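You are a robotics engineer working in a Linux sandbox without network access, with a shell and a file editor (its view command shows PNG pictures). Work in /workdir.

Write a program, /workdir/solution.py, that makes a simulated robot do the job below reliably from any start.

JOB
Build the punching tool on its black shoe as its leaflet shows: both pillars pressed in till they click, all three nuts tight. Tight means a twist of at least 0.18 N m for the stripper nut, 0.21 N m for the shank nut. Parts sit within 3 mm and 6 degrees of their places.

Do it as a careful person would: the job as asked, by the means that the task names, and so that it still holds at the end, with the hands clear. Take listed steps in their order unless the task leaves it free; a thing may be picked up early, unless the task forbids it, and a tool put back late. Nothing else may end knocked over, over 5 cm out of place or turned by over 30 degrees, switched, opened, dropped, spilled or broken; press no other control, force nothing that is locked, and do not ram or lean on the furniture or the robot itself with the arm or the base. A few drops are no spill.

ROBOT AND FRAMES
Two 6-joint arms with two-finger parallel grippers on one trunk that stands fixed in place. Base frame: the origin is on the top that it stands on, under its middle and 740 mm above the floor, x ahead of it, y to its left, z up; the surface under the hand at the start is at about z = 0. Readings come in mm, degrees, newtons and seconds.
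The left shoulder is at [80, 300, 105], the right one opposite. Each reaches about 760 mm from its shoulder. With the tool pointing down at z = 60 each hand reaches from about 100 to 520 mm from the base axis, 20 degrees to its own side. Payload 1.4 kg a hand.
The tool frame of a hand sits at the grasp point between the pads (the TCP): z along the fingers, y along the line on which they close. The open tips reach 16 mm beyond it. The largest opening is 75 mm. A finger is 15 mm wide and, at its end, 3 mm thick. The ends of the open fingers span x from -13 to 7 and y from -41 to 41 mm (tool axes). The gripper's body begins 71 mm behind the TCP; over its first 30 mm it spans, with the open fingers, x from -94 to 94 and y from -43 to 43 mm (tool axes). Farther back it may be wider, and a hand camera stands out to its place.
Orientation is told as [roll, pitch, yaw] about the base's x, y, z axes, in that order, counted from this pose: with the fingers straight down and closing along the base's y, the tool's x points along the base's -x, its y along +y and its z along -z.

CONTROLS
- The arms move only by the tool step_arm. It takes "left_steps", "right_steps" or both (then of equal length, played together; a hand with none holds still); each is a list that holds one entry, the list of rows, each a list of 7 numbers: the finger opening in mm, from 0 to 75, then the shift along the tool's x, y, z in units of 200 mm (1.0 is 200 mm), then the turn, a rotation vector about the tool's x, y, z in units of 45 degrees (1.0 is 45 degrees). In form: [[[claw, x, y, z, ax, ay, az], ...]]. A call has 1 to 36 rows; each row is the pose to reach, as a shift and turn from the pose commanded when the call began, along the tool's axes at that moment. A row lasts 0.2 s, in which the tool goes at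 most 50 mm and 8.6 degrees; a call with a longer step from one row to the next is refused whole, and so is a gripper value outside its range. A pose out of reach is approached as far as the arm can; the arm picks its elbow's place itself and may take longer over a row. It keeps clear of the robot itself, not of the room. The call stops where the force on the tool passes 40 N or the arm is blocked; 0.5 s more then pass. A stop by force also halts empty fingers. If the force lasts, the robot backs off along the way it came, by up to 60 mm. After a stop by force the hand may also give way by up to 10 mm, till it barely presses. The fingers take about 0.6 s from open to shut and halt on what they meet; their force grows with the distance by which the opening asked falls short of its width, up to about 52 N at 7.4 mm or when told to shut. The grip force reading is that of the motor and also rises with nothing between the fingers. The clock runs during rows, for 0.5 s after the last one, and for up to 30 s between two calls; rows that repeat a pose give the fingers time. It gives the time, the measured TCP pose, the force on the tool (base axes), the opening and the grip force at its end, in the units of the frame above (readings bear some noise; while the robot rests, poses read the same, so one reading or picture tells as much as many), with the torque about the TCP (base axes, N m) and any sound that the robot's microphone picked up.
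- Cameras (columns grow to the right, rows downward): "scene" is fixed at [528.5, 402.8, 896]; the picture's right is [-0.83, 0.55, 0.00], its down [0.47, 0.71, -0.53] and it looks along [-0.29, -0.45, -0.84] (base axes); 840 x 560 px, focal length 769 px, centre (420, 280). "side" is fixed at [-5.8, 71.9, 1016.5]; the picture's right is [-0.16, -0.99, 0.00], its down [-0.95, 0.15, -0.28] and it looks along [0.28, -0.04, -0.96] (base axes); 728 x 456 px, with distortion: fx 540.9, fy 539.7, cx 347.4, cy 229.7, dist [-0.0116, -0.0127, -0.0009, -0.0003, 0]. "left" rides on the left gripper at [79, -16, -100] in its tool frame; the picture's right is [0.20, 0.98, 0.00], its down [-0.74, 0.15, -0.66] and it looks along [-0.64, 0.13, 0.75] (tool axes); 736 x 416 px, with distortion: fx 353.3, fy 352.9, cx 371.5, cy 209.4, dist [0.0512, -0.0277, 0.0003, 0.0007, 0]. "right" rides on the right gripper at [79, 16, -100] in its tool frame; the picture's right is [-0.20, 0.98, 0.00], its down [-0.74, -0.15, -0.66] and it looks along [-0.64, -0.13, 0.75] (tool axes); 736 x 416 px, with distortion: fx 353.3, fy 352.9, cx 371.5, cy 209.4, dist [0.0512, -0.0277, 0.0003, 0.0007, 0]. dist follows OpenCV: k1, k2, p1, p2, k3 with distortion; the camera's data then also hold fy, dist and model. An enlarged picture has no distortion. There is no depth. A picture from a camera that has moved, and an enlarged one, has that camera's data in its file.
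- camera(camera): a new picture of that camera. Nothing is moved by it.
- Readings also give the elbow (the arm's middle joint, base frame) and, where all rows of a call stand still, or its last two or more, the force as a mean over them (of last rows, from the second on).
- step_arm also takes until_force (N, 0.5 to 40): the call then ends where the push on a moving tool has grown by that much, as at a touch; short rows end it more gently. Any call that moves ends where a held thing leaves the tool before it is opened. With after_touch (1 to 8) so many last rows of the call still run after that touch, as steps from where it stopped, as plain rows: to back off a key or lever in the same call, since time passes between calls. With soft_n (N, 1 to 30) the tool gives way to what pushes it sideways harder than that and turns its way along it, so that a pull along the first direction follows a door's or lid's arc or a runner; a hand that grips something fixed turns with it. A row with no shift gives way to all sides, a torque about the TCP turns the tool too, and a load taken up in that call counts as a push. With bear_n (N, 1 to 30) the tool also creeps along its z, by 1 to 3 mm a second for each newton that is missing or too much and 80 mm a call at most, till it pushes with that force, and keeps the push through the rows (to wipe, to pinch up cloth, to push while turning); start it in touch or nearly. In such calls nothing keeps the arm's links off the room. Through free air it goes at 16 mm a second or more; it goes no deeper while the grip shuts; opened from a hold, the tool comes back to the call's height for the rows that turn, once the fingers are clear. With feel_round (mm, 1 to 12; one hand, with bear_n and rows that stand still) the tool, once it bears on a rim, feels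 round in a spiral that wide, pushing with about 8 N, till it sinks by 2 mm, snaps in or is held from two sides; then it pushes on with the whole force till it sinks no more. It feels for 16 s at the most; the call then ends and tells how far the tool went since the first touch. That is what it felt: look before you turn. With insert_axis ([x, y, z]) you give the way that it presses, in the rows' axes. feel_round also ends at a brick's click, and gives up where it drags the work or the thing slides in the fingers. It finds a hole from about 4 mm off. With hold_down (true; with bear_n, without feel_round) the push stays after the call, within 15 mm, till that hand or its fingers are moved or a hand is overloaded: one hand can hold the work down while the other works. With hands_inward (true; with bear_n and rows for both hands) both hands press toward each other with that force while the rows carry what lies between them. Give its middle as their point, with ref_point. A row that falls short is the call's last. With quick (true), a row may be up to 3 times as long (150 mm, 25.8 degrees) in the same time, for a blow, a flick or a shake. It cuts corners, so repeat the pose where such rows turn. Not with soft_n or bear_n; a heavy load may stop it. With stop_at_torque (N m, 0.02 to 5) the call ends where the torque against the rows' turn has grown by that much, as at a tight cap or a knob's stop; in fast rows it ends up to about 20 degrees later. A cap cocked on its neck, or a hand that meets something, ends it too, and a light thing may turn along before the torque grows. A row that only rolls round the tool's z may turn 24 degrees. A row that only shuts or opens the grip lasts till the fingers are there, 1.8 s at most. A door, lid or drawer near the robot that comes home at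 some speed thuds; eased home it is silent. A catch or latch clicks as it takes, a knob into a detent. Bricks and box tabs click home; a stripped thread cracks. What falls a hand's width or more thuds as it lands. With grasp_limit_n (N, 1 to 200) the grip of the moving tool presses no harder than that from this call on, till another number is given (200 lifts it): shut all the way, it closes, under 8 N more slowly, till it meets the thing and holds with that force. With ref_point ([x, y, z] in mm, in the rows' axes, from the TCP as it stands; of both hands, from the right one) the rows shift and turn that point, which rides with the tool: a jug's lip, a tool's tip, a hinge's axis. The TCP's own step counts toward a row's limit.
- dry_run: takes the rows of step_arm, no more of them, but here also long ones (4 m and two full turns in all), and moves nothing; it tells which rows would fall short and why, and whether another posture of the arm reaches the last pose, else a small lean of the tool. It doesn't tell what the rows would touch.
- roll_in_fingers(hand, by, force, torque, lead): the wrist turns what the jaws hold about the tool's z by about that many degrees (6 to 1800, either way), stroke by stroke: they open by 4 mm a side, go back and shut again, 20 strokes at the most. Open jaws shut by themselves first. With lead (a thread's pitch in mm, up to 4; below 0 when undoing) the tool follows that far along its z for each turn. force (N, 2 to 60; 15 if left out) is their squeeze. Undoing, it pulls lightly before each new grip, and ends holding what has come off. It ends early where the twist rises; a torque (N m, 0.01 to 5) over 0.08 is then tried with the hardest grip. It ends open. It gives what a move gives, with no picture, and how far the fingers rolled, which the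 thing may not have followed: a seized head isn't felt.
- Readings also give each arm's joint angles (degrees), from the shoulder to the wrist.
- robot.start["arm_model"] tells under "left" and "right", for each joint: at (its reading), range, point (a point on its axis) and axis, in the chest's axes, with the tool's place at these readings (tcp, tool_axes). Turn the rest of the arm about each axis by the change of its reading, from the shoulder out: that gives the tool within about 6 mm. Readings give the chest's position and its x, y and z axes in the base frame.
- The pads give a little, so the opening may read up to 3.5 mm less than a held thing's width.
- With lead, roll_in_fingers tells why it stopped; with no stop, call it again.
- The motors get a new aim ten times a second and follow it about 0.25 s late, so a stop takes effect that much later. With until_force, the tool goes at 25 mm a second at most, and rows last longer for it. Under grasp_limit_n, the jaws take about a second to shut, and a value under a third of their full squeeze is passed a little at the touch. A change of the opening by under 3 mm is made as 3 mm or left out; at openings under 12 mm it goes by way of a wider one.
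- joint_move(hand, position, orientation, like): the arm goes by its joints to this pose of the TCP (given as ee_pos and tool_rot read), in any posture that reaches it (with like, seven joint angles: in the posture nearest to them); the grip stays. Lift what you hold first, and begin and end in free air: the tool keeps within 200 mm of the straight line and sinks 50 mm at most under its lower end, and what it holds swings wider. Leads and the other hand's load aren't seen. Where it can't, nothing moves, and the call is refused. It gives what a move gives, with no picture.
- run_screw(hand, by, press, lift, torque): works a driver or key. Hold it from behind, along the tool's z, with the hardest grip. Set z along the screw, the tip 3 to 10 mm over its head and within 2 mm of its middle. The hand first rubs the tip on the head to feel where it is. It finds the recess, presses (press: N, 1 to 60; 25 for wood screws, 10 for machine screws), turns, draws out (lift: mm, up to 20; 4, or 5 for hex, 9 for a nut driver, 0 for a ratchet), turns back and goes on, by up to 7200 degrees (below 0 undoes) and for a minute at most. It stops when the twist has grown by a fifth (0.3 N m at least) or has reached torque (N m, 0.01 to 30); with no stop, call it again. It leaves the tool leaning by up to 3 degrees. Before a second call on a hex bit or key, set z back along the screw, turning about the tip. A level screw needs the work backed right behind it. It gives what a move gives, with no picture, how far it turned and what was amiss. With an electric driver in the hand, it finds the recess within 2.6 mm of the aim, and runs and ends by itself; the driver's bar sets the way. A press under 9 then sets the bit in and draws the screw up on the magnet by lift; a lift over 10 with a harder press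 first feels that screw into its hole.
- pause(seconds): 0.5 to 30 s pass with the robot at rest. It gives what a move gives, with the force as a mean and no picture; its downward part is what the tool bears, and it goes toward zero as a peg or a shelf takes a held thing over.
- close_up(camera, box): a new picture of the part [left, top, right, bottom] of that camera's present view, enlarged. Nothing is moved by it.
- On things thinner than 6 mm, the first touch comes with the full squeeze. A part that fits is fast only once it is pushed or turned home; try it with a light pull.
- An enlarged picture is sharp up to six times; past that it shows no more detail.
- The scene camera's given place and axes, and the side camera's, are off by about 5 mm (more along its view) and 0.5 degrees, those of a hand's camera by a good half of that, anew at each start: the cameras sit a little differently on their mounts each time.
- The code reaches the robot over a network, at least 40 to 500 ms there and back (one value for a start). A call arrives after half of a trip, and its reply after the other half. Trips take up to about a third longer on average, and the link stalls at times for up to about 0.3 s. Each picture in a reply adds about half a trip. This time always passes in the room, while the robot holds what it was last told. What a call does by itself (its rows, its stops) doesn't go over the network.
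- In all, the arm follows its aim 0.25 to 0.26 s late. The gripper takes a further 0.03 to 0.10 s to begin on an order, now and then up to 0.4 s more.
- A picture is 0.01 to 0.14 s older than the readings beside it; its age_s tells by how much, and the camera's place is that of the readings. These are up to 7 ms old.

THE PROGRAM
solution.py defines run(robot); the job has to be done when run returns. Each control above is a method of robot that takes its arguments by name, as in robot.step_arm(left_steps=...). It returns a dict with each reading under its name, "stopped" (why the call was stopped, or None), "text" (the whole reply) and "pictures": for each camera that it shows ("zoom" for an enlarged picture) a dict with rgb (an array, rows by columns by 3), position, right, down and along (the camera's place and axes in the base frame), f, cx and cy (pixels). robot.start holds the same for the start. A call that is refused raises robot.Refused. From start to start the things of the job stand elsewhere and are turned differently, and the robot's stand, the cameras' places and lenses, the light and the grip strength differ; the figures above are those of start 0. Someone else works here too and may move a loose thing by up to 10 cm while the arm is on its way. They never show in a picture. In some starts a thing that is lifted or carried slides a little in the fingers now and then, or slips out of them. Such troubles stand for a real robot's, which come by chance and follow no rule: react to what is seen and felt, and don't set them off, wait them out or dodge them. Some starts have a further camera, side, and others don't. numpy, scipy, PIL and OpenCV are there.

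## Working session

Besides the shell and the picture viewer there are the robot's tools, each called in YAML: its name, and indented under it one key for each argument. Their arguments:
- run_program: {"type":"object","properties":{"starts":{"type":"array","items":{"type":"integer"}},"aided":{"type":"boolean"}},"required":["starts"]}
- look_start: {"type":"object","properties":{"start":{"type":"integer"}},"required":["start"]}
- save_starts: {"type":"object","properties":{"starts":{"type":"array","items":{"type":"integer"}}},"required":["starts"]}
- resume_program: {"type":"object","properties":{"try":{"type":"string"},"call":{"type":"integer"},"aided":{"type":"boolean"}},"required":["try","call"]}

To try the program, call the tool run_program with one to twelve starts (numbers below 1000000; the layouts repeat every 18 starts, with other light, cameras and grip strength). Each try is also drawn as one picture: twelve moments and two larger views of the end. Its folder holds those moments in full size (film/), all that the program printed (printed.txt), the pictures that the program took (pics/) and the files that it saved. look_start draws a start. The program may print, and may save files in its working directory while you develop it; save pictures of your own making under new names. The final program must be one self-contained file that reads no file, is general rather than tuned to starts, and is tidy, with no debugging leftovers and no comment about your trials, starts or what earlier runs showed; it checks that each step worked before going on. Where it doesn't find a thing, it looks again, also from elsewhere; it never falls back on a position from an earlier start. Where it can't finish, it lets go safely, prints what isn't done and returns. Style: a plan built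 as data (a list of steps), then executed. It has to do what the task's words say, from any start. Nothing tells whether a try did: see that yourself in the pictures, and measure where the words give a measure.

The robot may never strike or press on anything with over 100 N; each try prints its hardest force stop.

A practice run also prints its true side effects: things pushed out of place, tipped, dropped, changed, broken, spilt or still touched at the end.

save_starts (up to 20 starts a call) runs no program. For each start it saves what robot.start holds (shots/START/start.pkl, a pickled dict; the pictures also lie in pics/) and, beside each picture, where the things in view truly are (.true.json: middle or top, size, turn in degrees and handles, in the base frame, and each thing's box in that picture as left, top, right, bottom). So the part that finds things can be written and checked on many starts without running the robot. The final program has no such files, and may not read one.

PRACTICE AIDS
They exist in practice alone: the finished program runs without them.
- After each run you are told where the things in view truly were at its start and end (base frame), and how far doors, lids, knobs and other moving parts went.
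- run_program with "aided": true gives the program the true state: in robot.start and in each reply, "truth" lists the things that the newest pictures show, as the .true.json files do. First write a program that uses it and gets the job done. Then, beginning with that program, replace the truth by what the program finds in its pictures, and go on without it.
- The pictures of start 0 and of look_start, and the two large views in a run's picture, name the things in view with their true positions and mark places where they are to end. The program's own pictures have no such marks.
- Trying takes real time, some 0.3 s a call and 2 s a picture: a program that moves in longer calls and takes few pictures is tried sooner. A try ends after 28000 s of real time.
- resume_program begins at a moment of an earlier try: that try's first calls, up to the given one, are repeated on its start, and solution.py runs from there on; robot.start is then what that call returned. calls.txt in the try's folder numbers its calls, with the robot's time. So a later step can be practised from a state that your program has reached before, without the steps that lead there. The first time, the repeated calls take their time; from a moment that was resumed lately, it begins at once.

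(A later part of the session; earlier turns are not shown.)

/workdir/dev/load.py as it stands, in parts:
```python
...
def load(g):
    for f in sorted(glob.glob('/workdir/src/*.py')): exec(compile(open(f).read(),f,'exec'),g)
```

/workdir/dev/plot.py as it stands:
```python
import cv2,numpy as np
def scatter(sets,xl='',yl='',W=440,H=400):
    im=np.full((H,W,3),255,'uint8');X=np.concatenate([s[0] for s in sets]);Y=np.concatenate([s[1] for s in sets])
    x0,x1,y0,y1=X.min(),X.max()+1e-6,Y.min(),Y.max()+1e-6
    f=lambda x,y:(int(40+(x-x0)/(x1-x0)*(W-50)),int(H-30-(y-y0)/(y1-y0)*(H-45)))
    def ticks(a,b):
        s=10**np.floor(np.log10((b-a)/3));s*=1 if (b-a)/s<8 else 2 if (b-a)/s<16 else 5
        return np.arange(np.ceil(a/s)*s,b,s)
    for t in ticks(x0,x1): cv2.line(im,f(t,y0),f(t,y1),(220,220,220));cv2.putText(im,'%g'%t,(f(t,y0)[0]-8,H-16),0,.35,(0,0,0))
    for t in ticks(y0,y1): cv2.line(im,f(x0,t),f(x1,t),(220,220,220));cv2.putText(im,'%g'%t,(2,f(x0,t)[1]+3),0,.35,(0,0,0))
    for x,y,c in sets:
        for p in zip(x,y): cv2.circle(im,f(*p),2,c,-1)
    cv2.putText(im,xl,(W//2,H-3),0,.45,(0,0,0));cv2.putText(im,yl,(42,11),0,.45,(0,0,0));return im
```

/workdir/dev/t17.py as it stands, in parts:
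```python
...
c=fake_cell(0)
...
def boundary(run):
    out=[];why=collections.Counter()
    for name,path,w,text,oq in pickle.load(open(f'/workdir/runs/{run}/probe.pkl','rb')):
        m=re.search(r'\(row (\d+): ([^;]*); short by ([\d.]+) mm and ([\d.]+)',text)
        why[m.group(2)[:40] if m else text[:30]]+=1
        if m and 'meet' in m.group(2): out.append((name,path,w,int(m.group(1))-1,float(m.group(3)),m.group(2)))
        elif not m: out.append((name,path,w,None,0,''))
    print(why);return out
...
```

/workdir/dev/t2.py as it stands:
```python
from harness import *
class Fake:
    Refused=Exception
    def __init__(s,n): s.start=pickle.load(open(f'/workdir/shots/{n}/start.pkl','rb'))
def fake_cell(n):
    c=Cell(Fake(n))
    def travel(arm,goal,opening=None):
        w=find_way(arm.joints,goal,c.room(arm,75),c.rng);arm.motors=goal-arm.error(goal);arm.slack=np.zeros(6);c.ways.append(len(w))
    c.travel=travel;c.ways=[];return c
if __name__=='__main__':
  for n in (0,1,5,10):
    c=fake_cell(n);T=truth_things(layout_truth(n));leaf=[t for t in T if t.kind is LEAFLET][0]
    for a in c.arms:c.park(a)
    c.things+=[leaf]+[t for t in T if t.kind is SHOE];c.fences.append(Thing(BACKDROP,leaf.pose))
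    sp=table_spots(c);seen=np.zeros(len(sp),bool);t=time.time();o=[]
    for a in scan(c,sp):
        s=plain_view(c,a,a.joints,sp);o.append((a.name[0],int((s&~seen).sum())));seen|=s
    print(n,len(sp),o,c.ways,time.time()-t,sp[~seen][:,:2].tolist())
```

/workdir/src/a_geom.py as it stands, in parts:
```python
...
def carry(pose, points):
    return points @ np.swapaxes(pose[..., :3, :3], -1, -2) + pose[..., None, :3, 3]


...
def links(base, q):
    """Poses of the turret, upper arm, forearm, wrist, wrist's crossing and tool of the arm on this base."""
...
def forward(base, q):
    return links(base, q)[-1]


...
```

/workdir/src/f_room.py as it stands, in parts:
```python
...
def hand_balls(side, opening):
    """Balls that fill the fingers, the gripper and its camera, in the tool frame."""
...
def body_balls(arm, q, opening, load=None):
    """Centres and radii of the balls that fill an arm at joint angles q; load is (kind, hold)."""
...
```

View /workdir/pics/m.png

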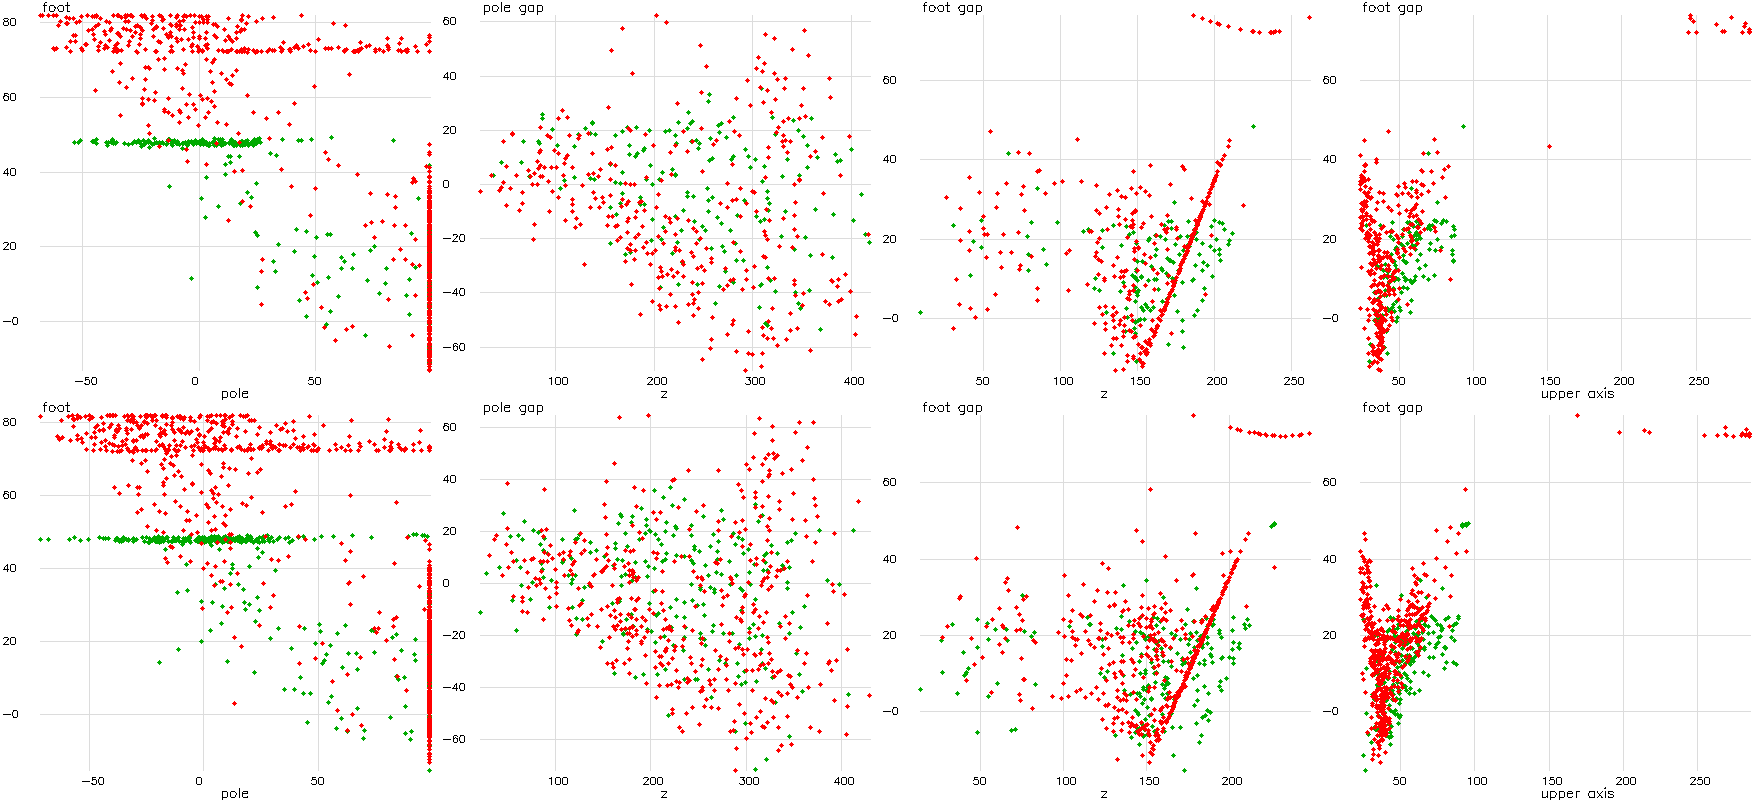

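```bash
cd /workdir/dev; cat > t18.py <<'EOF'
from t17 import *
from plot import scatter
B=[];F=[];rs=[]
for run in('028_start27','028_start19'):
    for name,path,w,k,short,why in boundary(run):
        a=c.arms[name=='right']
        if k is None: F.append((name,path[-1],w));continue
        if k<1 or 'other' in why: continue
        T=forward(a.base,path[k-1:k+1]);rs.append(short/norm(T[1,:3,3]-T[0,:3,3]));B.append((name,(path[k-1]+path[k])/2,w))
print(np.percentile(rs,[5,25,50,75,95]))
def groups(name,w):
    hb=hand_balls(name,w);r=hb[:,3]
    return np.r_[np.select([r<2,r<14,r==18,r==25,r==15],[0,1,2,3,4],5),np.concatenate([np.full(len(b),6+i) for i,(_,b) in enumerate(ARM_BALLS)])]
def pack(S):
    CE,RA,LU,LT,LF=[],[],[],[],[]
    for name,q,w in S:
        a=c.arms[name=='right'];ce,ra=body_balls(a,q,w);fr=links(a.base,q);CE.append(ce);RA.append(ra);LU.append(carry(inv(fr[1]),ce));LT.append(carry(inv(fr[0]),ce));LF.append(carry(inv(fr[2]),ce))
    return [np.array(x) for x in(CE,RA,LU,LT,LF)]
g=groups('left',45);assert len(g)==len(groups('right',75))
def seg(p,a,b):
    t=(((p-a)@(b-a))/((b-a)@(b-a))).clip(0,1);return norm(p-a-t[...,None]*(b-a),axis=-1)
names='dg0 dg1 dg2 dg3 dg4 dg5 dg7 dg8 r_drum h_drum px0 px1 px2 pr py r_base h_base tx tr ux ur uz0 uz1'.split()
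x0=np.array([0,0,0,0,0,0,0,0,60,40,0,-40,-100,35,0,55,-40,20,50,0,40,0,260.])
def parts(x,D):
    CE,RA,LU,LT,LF=D;p=dict(zip(names,x));R=RA+np.r_[x[:6],0,x[6:8]][g];hand=(g<6)|(g==8)
    A=np.array
    out=[seg(CE,A([0,0,-50.]),A([0,0,p['h_drum']]))-p['r_drum']-R,
         np.minimum(seg(CE,A([p['px0'],0,80]),A([p['px1'],p['py']/2,270])),seg(CE,A([p['px1'],p['py']/2,270]),A([p['px2'],p['py'],500])))-p['pr']-R,
         (seg(LT,A([0,0,-150.]),A([0,0,p['h_base']]))-p['r_base']-R)[:,hand],
         (norm(LT-[p['tx'],0,0],axis=-1)-p['tr']-R)[:,hand],
         (seg(LU,A([p['ux'],0,p['uz0']]),A([p['ux'],0,p['uz1']]))-p['ur']-R)[:,g<6]]
    return np.stack([o.min(1) for o in out],1),out
DB,DF=pack(B),pack(F)
def res(x): return np.r_[parts(x,DB)[0].min(1),parts(x,DF)[0].min(1).clip(None,0),(x-x0)/8]
if __name__=='__main__':
    x=least_squares(res,x0,loss='soft_l1',f_scale=4,max_nfev=25).x
    print(dict(zip(names,x.round(0).tolist())));G_,o=parts(x,DB);gb=G_.min(1);w=G_.argmin(1)
    for k in range(5):
        gg=(g,g,g[(g<6)|(g==8)],g[(g<6)|(g==8)],g[g<6])[k][o[k].argmin(1)]
        print(k,(w==k).sum(),np.percentile(gb[w==k],[2,10,50,90,98]) if (w==k).any() else '',{int(j):(int(((w==k)&(gg==j)).sum()),gb[(w==k)&(gg==j)].std().round(0)) for j in set(gg[w==k])})
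    print('free',np.percentile(parts(x,DF)[0].min(1),[1,5,20]));pickle.dump(x,open('/tmp/x.pkl','wb'))
EOF
time OMP_NUM_THREADS=1 python t18.py 2>&1 | tail -9 | sed 's/np.float64//g'
```

```text
Counter({"the arm would meet the robot's body": 832, 'every row is in reach': 477, 'the arm would meet the other arm': 155, 'joint 4 at its end (1 is at the shoulder': 38, 'joint 6 at its end (1 is at the shoulder': 21, 'joint 4, 6 at its end (1 is at the shoul': 3, 'joint 2 at its end (1 is at the shoulder': 1, "the arm can't take that pose from this p": 1})
[0.3  0.57 0.83 1.07 1.45]
{'dg0': -94.0, 'dg1': -94.0, 'dg2': -88.0, 'dg3': -106.0, 'dg4': -108.0, 'dg5': -115.0, 'dg7': -90.0, 'dg8': -104.0, 'r_drum': 150.0, 'h_drum': 38.0, 'px0': 6.0, 'px1': -69.0, 'px2': -151.0, 'pr': 122.0, 'py': -5.0, 'r_base': 141.0, 'h_base': 22.0, 'tx': 29.0, 'tr': 139.0, 'ux': -21.0, 'ur': 154.0, 'uz0': 14.0, 'uz1': 260.0}
0 102 [-17.11 -12.65   0.48  28.01  47.93] {0: (54, (16.0)), 1: (9, (14.0)), 2: (17, (21.0)), 3: (22, (9.0))}
1 507 [-19.47 -12.42   0.45  30.34  59.94] {0: (95, (18.0)), 1: (31, (12.0)), 2: (201, (20.0)), 3: (46, (11.0)), 4: (3, (3.0)), 5: (6, (14.0)), 6: (11, (26.0)), 7: (40, (21.0)), 8: (74, (10.0))}
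2 161 [-8.11 -5.76  0.61  6.45 10.95] {8: (5, (13.0)), 2: (6, (7.0)), 3: (150, (4.0))}
3 436 [-14.4   -8.31   0.41  15.92  35.7 ] {0: (5, (8.0)), 1: (94, (9.0)), 2: (210, (11.0)), 3: (114, (11.0)), 5: (1, (0.0)), 8: (12, (16.0))}
4 245 [-9.09 -4.58 -0.53  6.9  11.57] {2: (4, (5.0)), 3: (241, (5.0))}
free [-14.29  -5.94   3.78]
real	0m51.166s
user	0m45.963s
sys	0m4.840s
```

```bash
cd /workdir/dev; python - <<'EOF'
import pickle,re,collections
C=collections.Counter()
for n,p,w,t,o in pickle.load(open('/workdir/runs/028_start27/probe.pkl','rb')):
    m=re.search(r'short: row ([\d, .]+)',t)
    C[(re.sub(r'[\d.]+','N',t.split('degrees')[-1])[:110],'36' in m.group(1) if m else None)]+=1
for k,v in C.most_common(12):print(v,k)
print([t for n,p,w,t,o in pickle.load(open('/workdir/runs/028_start27/probe.pkl','rb')) if 'row 1' in t][:2])
EOF
sed -i 's|(x-x0)/8\]|(x-x0)/8,x[:8]*3]|' t18.py; OMP_NUM_THREADS=1 python t18.py 2>&1 | tail -7 | sed 's/np.float64//g'
```

```text
374 ('; no clear posture reaches the last pose from here)', True)
330 ('every row is in reach', None)
323 (' about the base axes)', True)
45 ('; another posture of the arm reaches the last pose)', True)
28 ('; another posture of the arm reaches the last pose)', False)
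1 (' about the base axes)', False)
["right hand would fall short: row 15, 16, 17, 18, 19, 20, 21, 22, 23, 24, 25, 26, 27, 28, 29, 30, 31, 32, 33, 34, 35, 36 (row 15: the arm would meet the robot's body; short by 6.0 mm and 4.0 degrees; no clear posture reaches the last pose from here)", "right hand would fall short: row 19, 20, 21, 22, 23, 24, 25, 26, 27, 28, 29, 30, 31, 32, 33, 34, 35, 36 (row 19: the arm would meet the robot's body; short by 5.0 mm and 3.0 degrees; no clear posture reaches the last pose from here)"]
{'dg0': 0.0, 'dg1': 1.0, 'dg2': 7.0, 'dg3': -12.0, 'dg4': 3.0, 'dg5': -18.0, 'dg7': -0.0, 'dg8': -8.0, 'r_drum': 56.0, 'h_drum': 34.0, 'px0': 6.0, 'px1': -69.0, 'px2': -154.0, 'pr': 27.0, 'py': -12.0, 'r_base': 48.0, 'h_base': 20.0, 'tx': 33.0, 'tr': 42.0, 'ux': -13.0, 'ur': 52.0, 'uz0': 39.0, 'uz1': 260.0}
0 98 [-17.66 -12.4    0.3   29.29  63.95] {0: (53, (16.0)), 1: (11, (39.0)), 2: (15, (21.0)), 3: (16, (8.0)), 4: (3, (12.0))}
1 510 [-19.45 -12.43   0.01  32.18  73.34] {0: (94, (18.0)), 1: (34, (12.0)), 2: (197, (21.0)), 3: (35, (26.0)), 4: (25, (14.0)), 5: (5, (16.0)), 6: (2, (17.0)), 7: (28, (35.0)), 8: (90, (13.0))}
2 176 [-8.83 -5.76  0.62  6.09 10.63] {1: (1, (0.0)), 2: (7, (9.0)), 3: (159, (4.0)), 4: (6, (3.0)), 8: (3, (14.0))}
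3 438 [-14.45  -8.72   0.37  13.1   34.26] {0: (3, (10.0)), 1: (102, (9.0)), 2: (205, (10.0)), 3: (89, (6.0)), 4: (27, (13.0)), 5: (3, (2.0)), 8: (9, (16.0))}
4 229 [-7.22 -4.33 -0.58  6.45 12.62] {3: (225, (5.0)), 4: (4, (20.0))}
free [-12.61  -5.65   4.15]
```

```bash
cd /workdir; wc -l src/*.py dev/*.py; cat src/a_geom.py src/e_arm.py
```

```text
   134 src/a_geom.py
   111 src/b_shape.py
   125 src/c_parts.py
   212 src/d_view.py
   160 src/e_arm.py
   104 src/f_room.py
   294 src/g_cell.py
   211 src/gs_survey.py
    65 src/h_grasp.py
    80 src/i_route.py
   253 src/j_skills.py
   116 src/k_plan.py
    25 dev/armerr.py
    11 dev/cal1.py
    41 dev/cal2.py
    13 dev/data.py
    13 dev/dbg.py
    71 dev/dims.py
    27 dev/dims2.py
    10 dev/dims3.py
     9 dev/ed.py
    51 dev/fing.py
    11 dev/frc.py
   167 dev/harness.py
    33 dev/kin.py
    10 dev/lay.py
     9 dev/lay2.py
    15 dev/lay3.py
    10 dev/lay4.py
     4 dev/load.py
    13 dev/plot.py
    19 dev/refit.py
     3 dev/rep.py
     6 dev/t1.py
     6 dev/t10.py
     8 dev/t11.py
     6 dev/t12.py
     6 dev/t13.py
    18 dev/t14.py
     7 dev/t15.py
     4 dev/t16.py
    29 dev/t17.py
    41 dev/t18.py
    18 dev/t2.py
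    21 dev/t3.py
    22 dev/t4.py
    16 dev/t5.py
    33 dev/t6.py
    18 dev/t7.py
    14 dev/t8.py
     8 dev/t9.py
    46 dev/x0.py
    57 dev/xp.py
  2814 total
"""Build the punching tool on its shoe, step by step as its leaflet shows.

Lengths are in mm and angles in radians; a pose is a 4 x 4 matrix in the base frame.
"""
import collections
import contextlib
import copy
import functools
import itertools
import re

import cv2
import numpy as np
from numpy.linalg import inv, norm
from scipy.optimize import least_squares
from scipy.spatial import ConvexHull, KDTree
from scipy.spatial.transform import Rotation

DEG = np.pi / 180
UP = np.array([0., 0., 1.])


class Trouble(Exception):
    """A step did not work out."""


class NoWay(Trouble):
    """A move was not begun, since it is out of reach or blocked."""


# ---------------------------------------------------------------- poses

def shift(x=0., y=0., z=0.):
    out = np.zeros(np.broadcast(x, y, z).shape + (4, 4)) + np.eye(4)
    out[..., 0, 3], out[..., 1, 3], out[..., 2, 3] = x, y, z
    return out


def turn(axis, angle):
    """Rotation about the axis 'x', 'y' or 'z'; an array of angles gives a stack of poses."""
    i, j = {'x': (1, 2), 'y': (2, 0), 'z': (0, 1)}[axis]
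    out = np.zeros(np.shape(angle) + (4, 4)) + np.eye(4)
    out[..., i, i] = out[..., j, j] = np.cos(angle)
    out[..., j, i] = np.sin(angle)
    out[..., i, j] = -np.sin(angle)
    return out


def pose_of(rotation, position):
    out = np.eye(4)
    out[:3, :3], out[:3, 3] = rotation, position
    return out


def nudge(step):
    """The pose for a step of six numbers: a shift and a rotation vector."""
    return pose_of(cv2.Rodrigues(np.array(step[3:6], float))[0], step[:3])


def step_of(pose):
    return np.r_[pose[:3, 3], Rotation.from_matrix(pose[:3, :3]).as_rotvec()]


def carry(pose, points):
    return points @ np.swapaxes(pose[..., :3, :3], -1, -2) + pose[..., None, :3, 3]


def unit(vector):
    return vector / (norm(vector, axis=-1, keepdims=True) + 1e-12)


def wrap(angle, period=2 * np.pi):
    return (angle + period / 2) % period - period / 2


def angle_between(a, b):
    return np.arccos(np.clip(np.sum(unit(a) * unit(b), -1), -1, 1))


def swing(a, b):
    """The smallest rotation that takes direction a to direction b."""
    return nudge(np.r_[0, 0, 0, unit(np.cross(a, b)) * angle_between(a, b)])


# ---------------------------------------------------------------- the arms' kinematics

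SHOULDERS = {'left': np.array([60., 300., 105.]), 'right': np.array([60., -300., 105.])}
SHOULDER_OUT, UPPER_ARM, FOREARM, WRIST, HAND = 20., 264., (-60., 245.), 74., (44., 0., 166.25)
JOINT_LOW = np.array([-148, -88, 2, -88, -88, -118]) * DEG
JOINT_HIGH = np.array([148, 118, 175, 88, 88, 118]) * DEG
TOOL_DOWN = np.diag([-1., 1., -1., 1.])


def links(base, q):
    """Poses of the turret, upper arm, forearm, wrist, wrist's crossing and tool of the arm on this base."""
    q = np.moveaxis(np.asarray(q, float), -1, 0)
    turret = base @ turn('z', q[0])
    upper = turret @ shift(x=SHOULDER_OUT) @ turn('y', q[1])
    fore = upper @ shift(z=UPPER_ARM) @ turn('y', q[2])
    wrist = fore @ shift(x=FOREARM[0], z=FOREARM[1]) @ turn('y', q[3])
    crossing = wrist @ shift(z=WRIST) @ turn('x', q[4])
    return turret, upper, fore, wrist, crossing, crossing @ turn('z', q[5]) @ shift(*HAND)


def forward(base, q):
    return links(base, q)[-1]


def joints_for(base, tool):
    """Joint angles (elbow up) for one tool pose or a stack; NaN where it is too far."""
    tool = inv(base) @ tool
    centre = tool[..., :3, 3] - tool[..., :3, :3] @ np.array(HAND)
    heading = np.arctan2(centre[..., 1], centre[..., 0])
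    local = turn('z', -heading) @ tool
    pitch = np.arctan2(local[..., 0, 2], local[..., 2, 2]) % (2 * np.pi)
    out = np.hypot(centre[..., 0], centre[..., 1]) - SHOULDER_OUT - WRIST * np.sin(pitch)
    high = centre[..., 2] - WRIST * np.cos(pitch)
    fore = np.hypot(*FOREARM)
    cos = (out ** 2 + high ** 2 - UPPER_ARM ** 2 - fore ** 2) / (2 * UPPER_ARM * fore)
    bend = np.arccos(np.where(abs(cos) <= 1, cos, np.nan))
    lean = np.arctan2(out, high) - np.arctan2(fore * np.sin(bend), UPPER_ARM + fore * cos)
    elbow = bend + np.arctan2(-FOREARM[0], FOREARM[1])
    return np.stack([heading, lean, elbow, pitch - lean - elbow,
                     -np.arcsin(np.clip(local[..., 1, 2], -1, 1)),
                     np.arctan2(local[..., 1, 0], local[..., 1, 1])], -1)


def joint_room(q):
    """How far the nearest joint is from its end; a stretched elbow and a wrist over the shoulder count as ends."""
    lean, slope, pitch = np.moveaxis(np.cumsum(q[..., 1:4], -1), -1, 0)
    out = (SHOULDER_OUT + UPPER_ARM * np.sin(lean) + FOREARM[0] * np.cos(slope) + FOREARM[1] * np.sin(slope)
           + WRIST * np.sin(pitch))
    room = np.minimum(np.minimum(q - JOINT_LOW, JOINT_HIGH - q).min(-1), (out - 55) / 4 * DEG)
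    return np.nan_to_num(np.minimum(room, (q[..., 2] - 24 * DEG) / 2), nan=-1.)


# ---------------------------------------------------------------- driving an arm

FRICTION_LAG = np.array([.15, .2, .25, .25, .2, .17]) * DEG
PLAY = np.array([.11, 0, 0, 0, 0, 0]) * DEG
ERROR_USUAL = np.r_[np.zeros(6), np.array([0, .05, .3, .2]) * DEG, np.zeros(5)]
ERROR_SPREAD = np.r_[np.array([.5, .7, .7, 2, 2, 2, .04, .05, .2, .2]) * DEG, 7, 7, 2, .6 * DEG, .6 * DEG]
LINK_MASSES = [(1, (0, 0, 130), 1.2), (2, (-45, 0, 130), 1.), (3, (0, 0, 40), .45), (4, (0, 0, 20), .4),
               (5, (-35, 0, -95), .7)]
UPPER_ARM_SHAPE = Shape(99.).lathe([(48, -30), (48, UPPER_ARM + 40)])
FOREARM_SHAPE = Shape(99.).lathe([(45, -30), (45, FOREARM[1] + 30)], x=-55)


def gravity_torques(q):
    """What the arm's own weight loads each joint with, in N m."""
    frames = links(np.eye(4), q)
    out = np.zeros(np.shape(q))
    for joint, axis in ((1, 1), (2, 1), (3, 1), (4, 0)):
        frame = frames[joint]
        for link, place, mass in LINK_MASSES[joint - 1:]:
            lever = carry(frames[link], np.array([place]))[..., 0, :] - frame[..., :3, 3]
            out[..., joint] += np.sum(np.cross(lever, -UP * mass / 102) * frame[..., :3, axis], -1)
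    return out


class Arm:
    """One arm. Its readings are off by errors: six joint offsets, four sags, its base's shift and lean."""

    def __init__(self, robot, name):
        self.robot, self.name = robot, name
        self.errors, self.given_base = ERROR_USUAL, shift(*SHOULDERS[name])
        self.held = self.grasp = None  # the thing in the fingers, and the way it is held
        self.hold = self.gripped = None  # its pose in the tool frame: as last seen, and as it was gripped
        self.heard = ''
        self.motors, self.slack = None, np.zeros(6)  # slack: where the links lie within their gears' play
        self.take_in(robot.start)
        self.aim, self.opening = self.motors, 75.
        self.lens = Lens(robot.start['pictures'][name])
        self.mount = self.given_mount = inv(self.reading) @ self.lens.given

    def take_in(self, reply):
        roll, pitch, yaw = np.radians(reply[self.name + '_tool_rot'])
        self.take_reading(shift(*reply[self.name + '_ee_pos'])
                          @ turn('z', yaw) @ turn('y', pitch) @ turn('x', roll) @ TOOL_DOWN)
        self.width, self.force = reply[self.name + '_width'], np.array(reply[self.name + '_force'])
        self.heard += ' '.join(re.findall('heard: .*', reply.get('text', '')))
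        return reply

    def take_reading(self, pose):
        self.reading = pose
        self.turn_motors(joints_for(self.given_base, pose))
        if self.held:
            self.held.pose = self.tool @ self.hold

    def turn_motors(self, motors):
        if self.motors is not None:
            self.slack = np.clip(self.slack + self.motors - motors, -PLAY, PLAY)
        self.motors = motors

    def error(self, q, errors=None):
        errors = self.errors if errors is None else errors
        return errors[:6] + np.r_[0, errors[6:10], 0] * gravity_torques(q)

    def spare(self, q):
        """How far from its ends the arm is at these true joint angles, and at the motor angles for them."""
        return np.minimum(joint_room(q) + 2 * DEG, joint_room(q - self.errors[:6]))

    def base_for(self, errors):
        return self.given_base @ nudge(np.r_[errors[10:], 0])

    @property
    def base(self):
        return self.base_for(self.errors)

    @property
    def joints(self):
        return self.motors + self.slack + self.error(self.motors)

    @property
    def tool(self):
        return forward(self.base, self.joints)

    @property
    def eye(self):
        return self.tool @ self.mount

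    def locate(self, view):
        """Gives a new picture of the hand's camera its true pose."""
        self.take_reading(view.given @ inv(self.given_mount))
        view.pose = self.eye

    def screens(self, camera):
        """The arm's own parts as they may hide things from a camera."""
        frames = inv(camera) @ np.array(links(self.base, self.joints))
        return [(UPPER_ARM_SHAPE, frames[1], 0.), (FOREARM_SHAPE, frames[2], 0.),
                (hand_shape(round(self.width)), frames[5], 1.5)]

    def play(self, aims, openings=None, **options):
        """Sends one row for each set of motor angles."""
        openings = np.broadcast_to(self.opening if openings is None else openings, len(aims))
        steps = [step_of(pose) for pose in inv(forward(self.base, self.aim)) @ forward(self.base, aims)]
        rows = [[float(opening), *(step[:3] / 200).tolist(), *(step[3:] / (45 * DEG)).tolist()]
                for opening, step in zip(openings, steps)]
        reply = self.robot.step_arm(**{self.name + '_steps': [rows]}, **options)
        for aim in () if reply['stopped'] else aims[:-2]:
            self.turn_motors(aim)
        self.take_in(reply)
        self.opening = openings[-1]
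        gave_way = reply['stopped'] or 'out of reach' in reply['text'] or 'bear_n' in options
        self.aim = self.motors if gave_way else aims[-1]
        if self.held and self.width < self.grasp.width - 7:
            raise Trouble(f'the {self.held.kind.name} has slipped out of the fingers')
        return reply

    def aims_for(self, path, stride, swivel=7. * DEG):
        """Motor angles along a path of true joint angles, at most stride mm and swivel apart."""
        path = np.array(path)
        path = np.vstack([self.motors + self.slack, path - self.error(path - self.error(path))])
        fine = np.vstack([np.linspace(a, b, 12, endpoint=False) for a, b in zip(path, path[1:])] + [path[-1]])
        poses = forward(self.base, fine)
        moves = inv(poses[:-1]) @ poses[1:]
        effort = np.maximum(norm(moves[:, :3, 3], axis=1) / stride,
                            Rotation.from_matrix(moves[:, :3, :3]).magnitude() / swivel)
        effort = np.r_[0, np.cumsum(effort + 1e-9)]
        marks = np.linspace(0, effort[-1], int(effort[-1] * 1.04) + 2)[1:]
        aims = np.stack([np.interp(marks, effort, column) for column in fine.T], 1)
        return aims + (FRICTION_LAG + PLAY) * np.tanh(np.diff(aims, axis=0, prepend=path[:1]) / (.05 * DEG))

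    def follow(self, path, stride=42., opening=None, **options):
        aims = self.aims_for(path, stride)
        for first in range(0, len(aims), 36):
            reply = self.play(aims[first:first + 36], opening, **options)
            if reply['stopped'] or 'out of reach' in reply['text']:
                break
        return reply

    def line_to(self, goal):
        """True joint angles along the straight way to a tool pose."""
        start = self.tool
        step = step_of(inv(start) @ goal)
        count = 1 + int(norm(step[:3]) / 12 + norm(step[3:]) / .15)
        path = joints_for(self.base, np.array([start @ nudge(step * k / count) for k in range(1, count + 1)]))
        if not (self.spare(path) > -1.5 * DEG).all():
            raise NoWay(f'the {self.name} arm cannot reach along its way')
        return path

    def slide(self, goal, stride=15., **options):
        return self.follow(self.line_to(goal), stride, **options)

    def grip(self, opening, **options):
        return self.play(self.aim[None], opening, **options)

    def reset_aim(self):
        """After a touch the robot's command is unknown; a move by joints to where it stands sets it."""
        angles = Rotation.from_matrix((self.reading @ TOOL_DOWN)[:3, :3]).as_euler('xyz', degrees=True)
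        aim = self.motors
        self.take_in(self.robot.joint_move(hand=self.name, position=self.reading[:3, 3].tolist(),
                                           orientation=angles.tolist()))
        self.aim = aim
```

```bash
cd /workdir; cat src/f_room.py src/i_route.py
```

```text
# ---------------------------------------------------------------- keeping clear of things

def beads(*corners, radius, pitch):
    """Balls (x, y, z, radius) along a line of corners."""
    corners = np.array(corners, float)
    rows = [np.linspace(a, b, 2 + int(norm(b - a) / pitch)) for a, b in zip(corners, corners[1:])]
    points = np.unique(np.vstack(rows), axis=0)
    return np.c_[points, np.full(len(points), radius)]


@functools.cache
def hand_balls(side, opening):
    """Balls that fill the fingers, the gripper and its camera, in the tool frame."""
    finger = np.vstack([
        beads((4, 4, -10), (5, 1.4, 14.6), (-4.4, 1.4, 14.6), (-24, 4, -10), radius=1.4, pitch=5),
        beads((5, 6, -11), (5, 3.6, 2), (-14, 3.6, 2), (-25, 6, -11), radius=1.4, pitch=7),
        beads((2, 6, -22), (-30, 6, -22), radius=5.5, pitch=9),
        beads((0, 9, -36), (-40, 9, -36), radius=8.5, pitch=12),
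        beads((-3, 12, -54), (-62, 12, -54), radius=13, pitch=16)]) + [0, opening / 2, 0, 0]
    eye = 16 if side == 'right' else -16
    body = [beads((-82, y, z), (-2, y, z), radius=18, pitch=20) for y in (-31, 0, 31) for z in (-74, -92)]
    return np.vstack([finger, finger * [1, -1, 1, 1], *body, [(84, eye, -107, 25)],
                      beads((-10, 0, -125), (70, eye, -115), radius=15, pitch=20),
                      beads((-44, 0, -120), (-44, 0, -166), radius=42, pitch=30)])


ARM_BALLS = [(1, beads((0, 0, 165), (0, 0, UPPER_ARM), radius=48, pitch=50)),
             (2, beads((-45, 0, 0), (FOREARM[0], 0, FOREARM[1]), radius=42, pitch=50)),
             (3, np.array([(0, 0, 45, 50.)]))]


def load_balls(kind):
    """Balls that fill a part, in its own frame."""
    half = kind.size / 2
    if kind.round:
        radius = min(half[0], half[2])
        return beads((0, 0, radius / 2), (0, 0, 2 * kind.middle[2] - radius / 2), radius=half[0], pitch=8)
    edge = min(half[2], 8)
    x, y = half[:2] - edge / 2
    return beads((x, y, edge), (-x, y, edge), (-x, -y, edge), (x, -y, edge), (x, y, edge), radius=edge, pitch=14)


def body_balls(arm, q, opening, load=None):
    """Centres and radii of the balls that fill an arm at joint angles q; load is (kind, hold)."""
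    frames = links(arm.base, q)
    groups = [(frames[5], hand_balls(arm.name, round(opening)))] + [(frames[k], balls) for k, balls in ARM_BALLS]
    if load:
        groups.append((frames[5] @ load[1], load_balls(load[0])))
    return (np.concatenate([carry(frame, balls[:, :3]) for frame, balls in groups], -2),
            np.concatenate([balls[:, 3] for _, balls in groups]))


def gaps(centres, radii, things, cap=30.):
    """For each ball its distance from the nearest of the things, up to cap."""
    radii = np.broadcast_to(radii, centres.shape[:-1])
    out = np.full(radii.shape, cap)
    flat, reach = centres.reshape(-1, 3), radii.max() + cap
    low, high = flat.min(0) - reach, flat.max(0) + reach
    for thing in things:
        corners = thing.corners
        first, last = corners.min(0), corners.max(0)
        if (first < high).all() and (last > low).all():
            near = (np.maximum(first - centres, centres - last).max(-1) < radii + cap)
            gap = thing.kind.shape.distance(carry(inv(thing.pose), centres[near])) - radii[near]
            out[near] = np.minimum(out[near], gap)
    return out


def find_way(arm, goal, room, rng, margin=14.):
    """Joint angles to pass on the way to a goal so that room(path) keeps a margin, save near the ends."""
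    start = arm.joints
    ends = room(np.array([start, goal])) - 1.5

    def clear(a, b):
        path = np.linspace(a, b, 3 + int(abs(b - a).max() / (2.2 * DEG)))
        need = np.minimum(margin, np.minimum(ends[0] + 2 * margin * abs(path - start).max(1),
                                             ends[1] + 2 * margin * abs(path - goal).max(1)))
        return all((room(path[k::3]) >= need[k::3]).all() for k in (1, 2, 0))

    if clear(start, goal):
        return [goal]
    trees = [[[start]], [[goal]]]
    for attempt in range(250):
        grown, other = trees[attempt % 2], trees[1 - attempt % 2]
        branch = grown[rng.integers(len(grown)) if attempt > 12 else 0]
        span = rng.uniform(.3, 1.) * (1 + attempt / 60)
        via = (branch[-1] + rng.uniform(0, .5) * (other[0][0] - branch[-1])
               + span * (np.array([0, -14, -6, 0, 0, 0]) + rng.normal(size=6) * [5, 7, 9, 12, 8, 10]) * DEG)
        via = via.clip(JOINT_LOW + 6 * DEG, JOINT_HIGH - 6 * DEG)
        if arm.spare(via) < 2 * DEG or not clear(branch[-1], via):
            continue
        grown.append(branch + [via])
        for twig in sorted(other, key=lambda twig: len(twig) + norm(twig[-1] - via))[:3]:
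            if clear(via, twig[-1]):
                way = (grown[-1] + twig[::-1])[::1 if attempt % 2 == 0 else -1]
                for k in range(len(way) - 2, 0, -1):
                    if clear(way[k - 1], way[k + 1]):
                        del way[k]
                return way[1:]
    if margin > 10:
        return find_way(arm, goal, room, rng, margin / 2)
    raise NoWay('no clear way for the arm')


# ---------------------------------------------------------------- planning a part's way

RELAY_COST, EASY = 3., 8.


class Station:
    """A pose on a part's way, with what it costs each arm to hold the part there in each grasp."""

    def __init__(self, cell, thing, pose, rise=APPROACH, carried=False, seat=None):
        self.pose, self.seat = pose, seat
        grasps, others = grasps_for(thing.kind), cell.all_but(thing)
        self.costs = np.array([Options(arm, grasps, pose, others, rise, carried).best for arm in cell.arms])


class Leg:
    """The best way to carry a part from one station to another in one grasp."""

    def __init__(self, cell, thing, start, end):
        total = start.costs + end.costs
        arm, grasp = np.unravel_index(np.argmin(total), total.shape)
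        self.thing, self.end, self.cost = thing, end, total[arm, grasp]
        self.arm, self.grasp = cell.arms[arm], grasps_for(thing.kind)[grasp]


def free_rests(cell, thing):
    """Poses for a part on the table, in each of three zones and for each heading where it has most room."""
    kind, balls, rests = thing.kind, load_balls(thing.kind), []
    lies = kind.lying is not None and (kind.size[2] > 50 or not thing.upright)
    stances = [(yaw, kind.lying) for yaw in range(0, 360, 45) if lies]
    stances += [(yaw, kind.standing) for yaw in ([0] if kind.round else range(0, 180, 45)) if kind.size[2] < 50]
    for (yaw, stance), zone in itertools.product(stances, (-300, -110, 80)):
        x, y = np.mgrid[150:441:20, zone - 90:zone + 91:20].reshape(2, -1)
        poses = on_table(stance, x, y, yaw * DEG)
        gap = gaps(carry(poses, balls[:, :3]), balls[:, 3], cell.all_but(thing), 60.).min(1)
        best = np.argmax(gap - .08 * np.hypot(x - 300, y - zone))
        if gap[best] > 20:
            rests.append(poses[best])
    return rests


def first_leg(cell, things, seats, lead_in):
    """How to begin the cheapest way of one of the parts to one of the seats, with up to two rests."""
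    starts = [Station(cell, thing, levelled(thing)) for thing in things]
    ends = [Station(cell, things[0], cell.shoe.pose @ seat, lead_in + HOVER, True, seat) for seat in seats]
    ways = [[Leg(cell, thing, start, end)] for thing, start in zip(things, starts) for end in ends]

    def cost(way):
        return sum(leg.cost + RELAY_COST for leg in way) - RELAY_COST

    for thing, start in zip(things, starts):
        if min(map(cost, ways)) > EASY and np.isfinite(start.costs).any():
            rests = [Station(cell, thing, pose) for pose in free_rests(cell, thing)]
            firsts = [Leg(cell, thing, start, rest) for rest in rests]
            lasts = [min((Leg(cell, thing, rest, end) for end in ends), key=lambda leg: leg.cost) for rest in rests]
            for (first, one), (other, last) in itertools.product(zip(firsts, rests), zip(rests, lasts)):
                ways.append([first, last] if one is other else [first, Leg(cell, thing, one, other), last])
    best = min(ways, key=cost)
    if not np.isfinite(cost(best)):
        raise NoWay(f'there is no way to bring the {things[0].kind.name} to its seat')
    return best[0]


def next_leg(cell, things, seats, lead_in):
    """The next carry towards a seat; a neighbour that leans on one of the parts or hems them in goes first."""
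    def gap(other):
        balls = load_balls(other.kind)
        return gaps(carry(other.pose, balls[:, :3]), balls[:, 3], things, 60.).min()

    neighbours = sorted((other for other in cell.loose() if other not in things and gap(other) < 60), key=gap)
    if not any(other.propped and gap(other) < 3 for other in neighbours):
        with contextlib.suppress(NoWay):
            return first_leg(cell, things, seats, lead_in)
    for other in neighbours:
        start = Station(cell, other, levelled(other))
        legs = [Leg(cell, other, start, Station(cell, other, pose)) for pose in free_rests(cell, other)]
        if any(np.isfinite(leg.cost) for leg in legs):
            return min(legs, key=lambda leg: leg.cost)
    return first_leg(cell, things, seats, lead_in)
```

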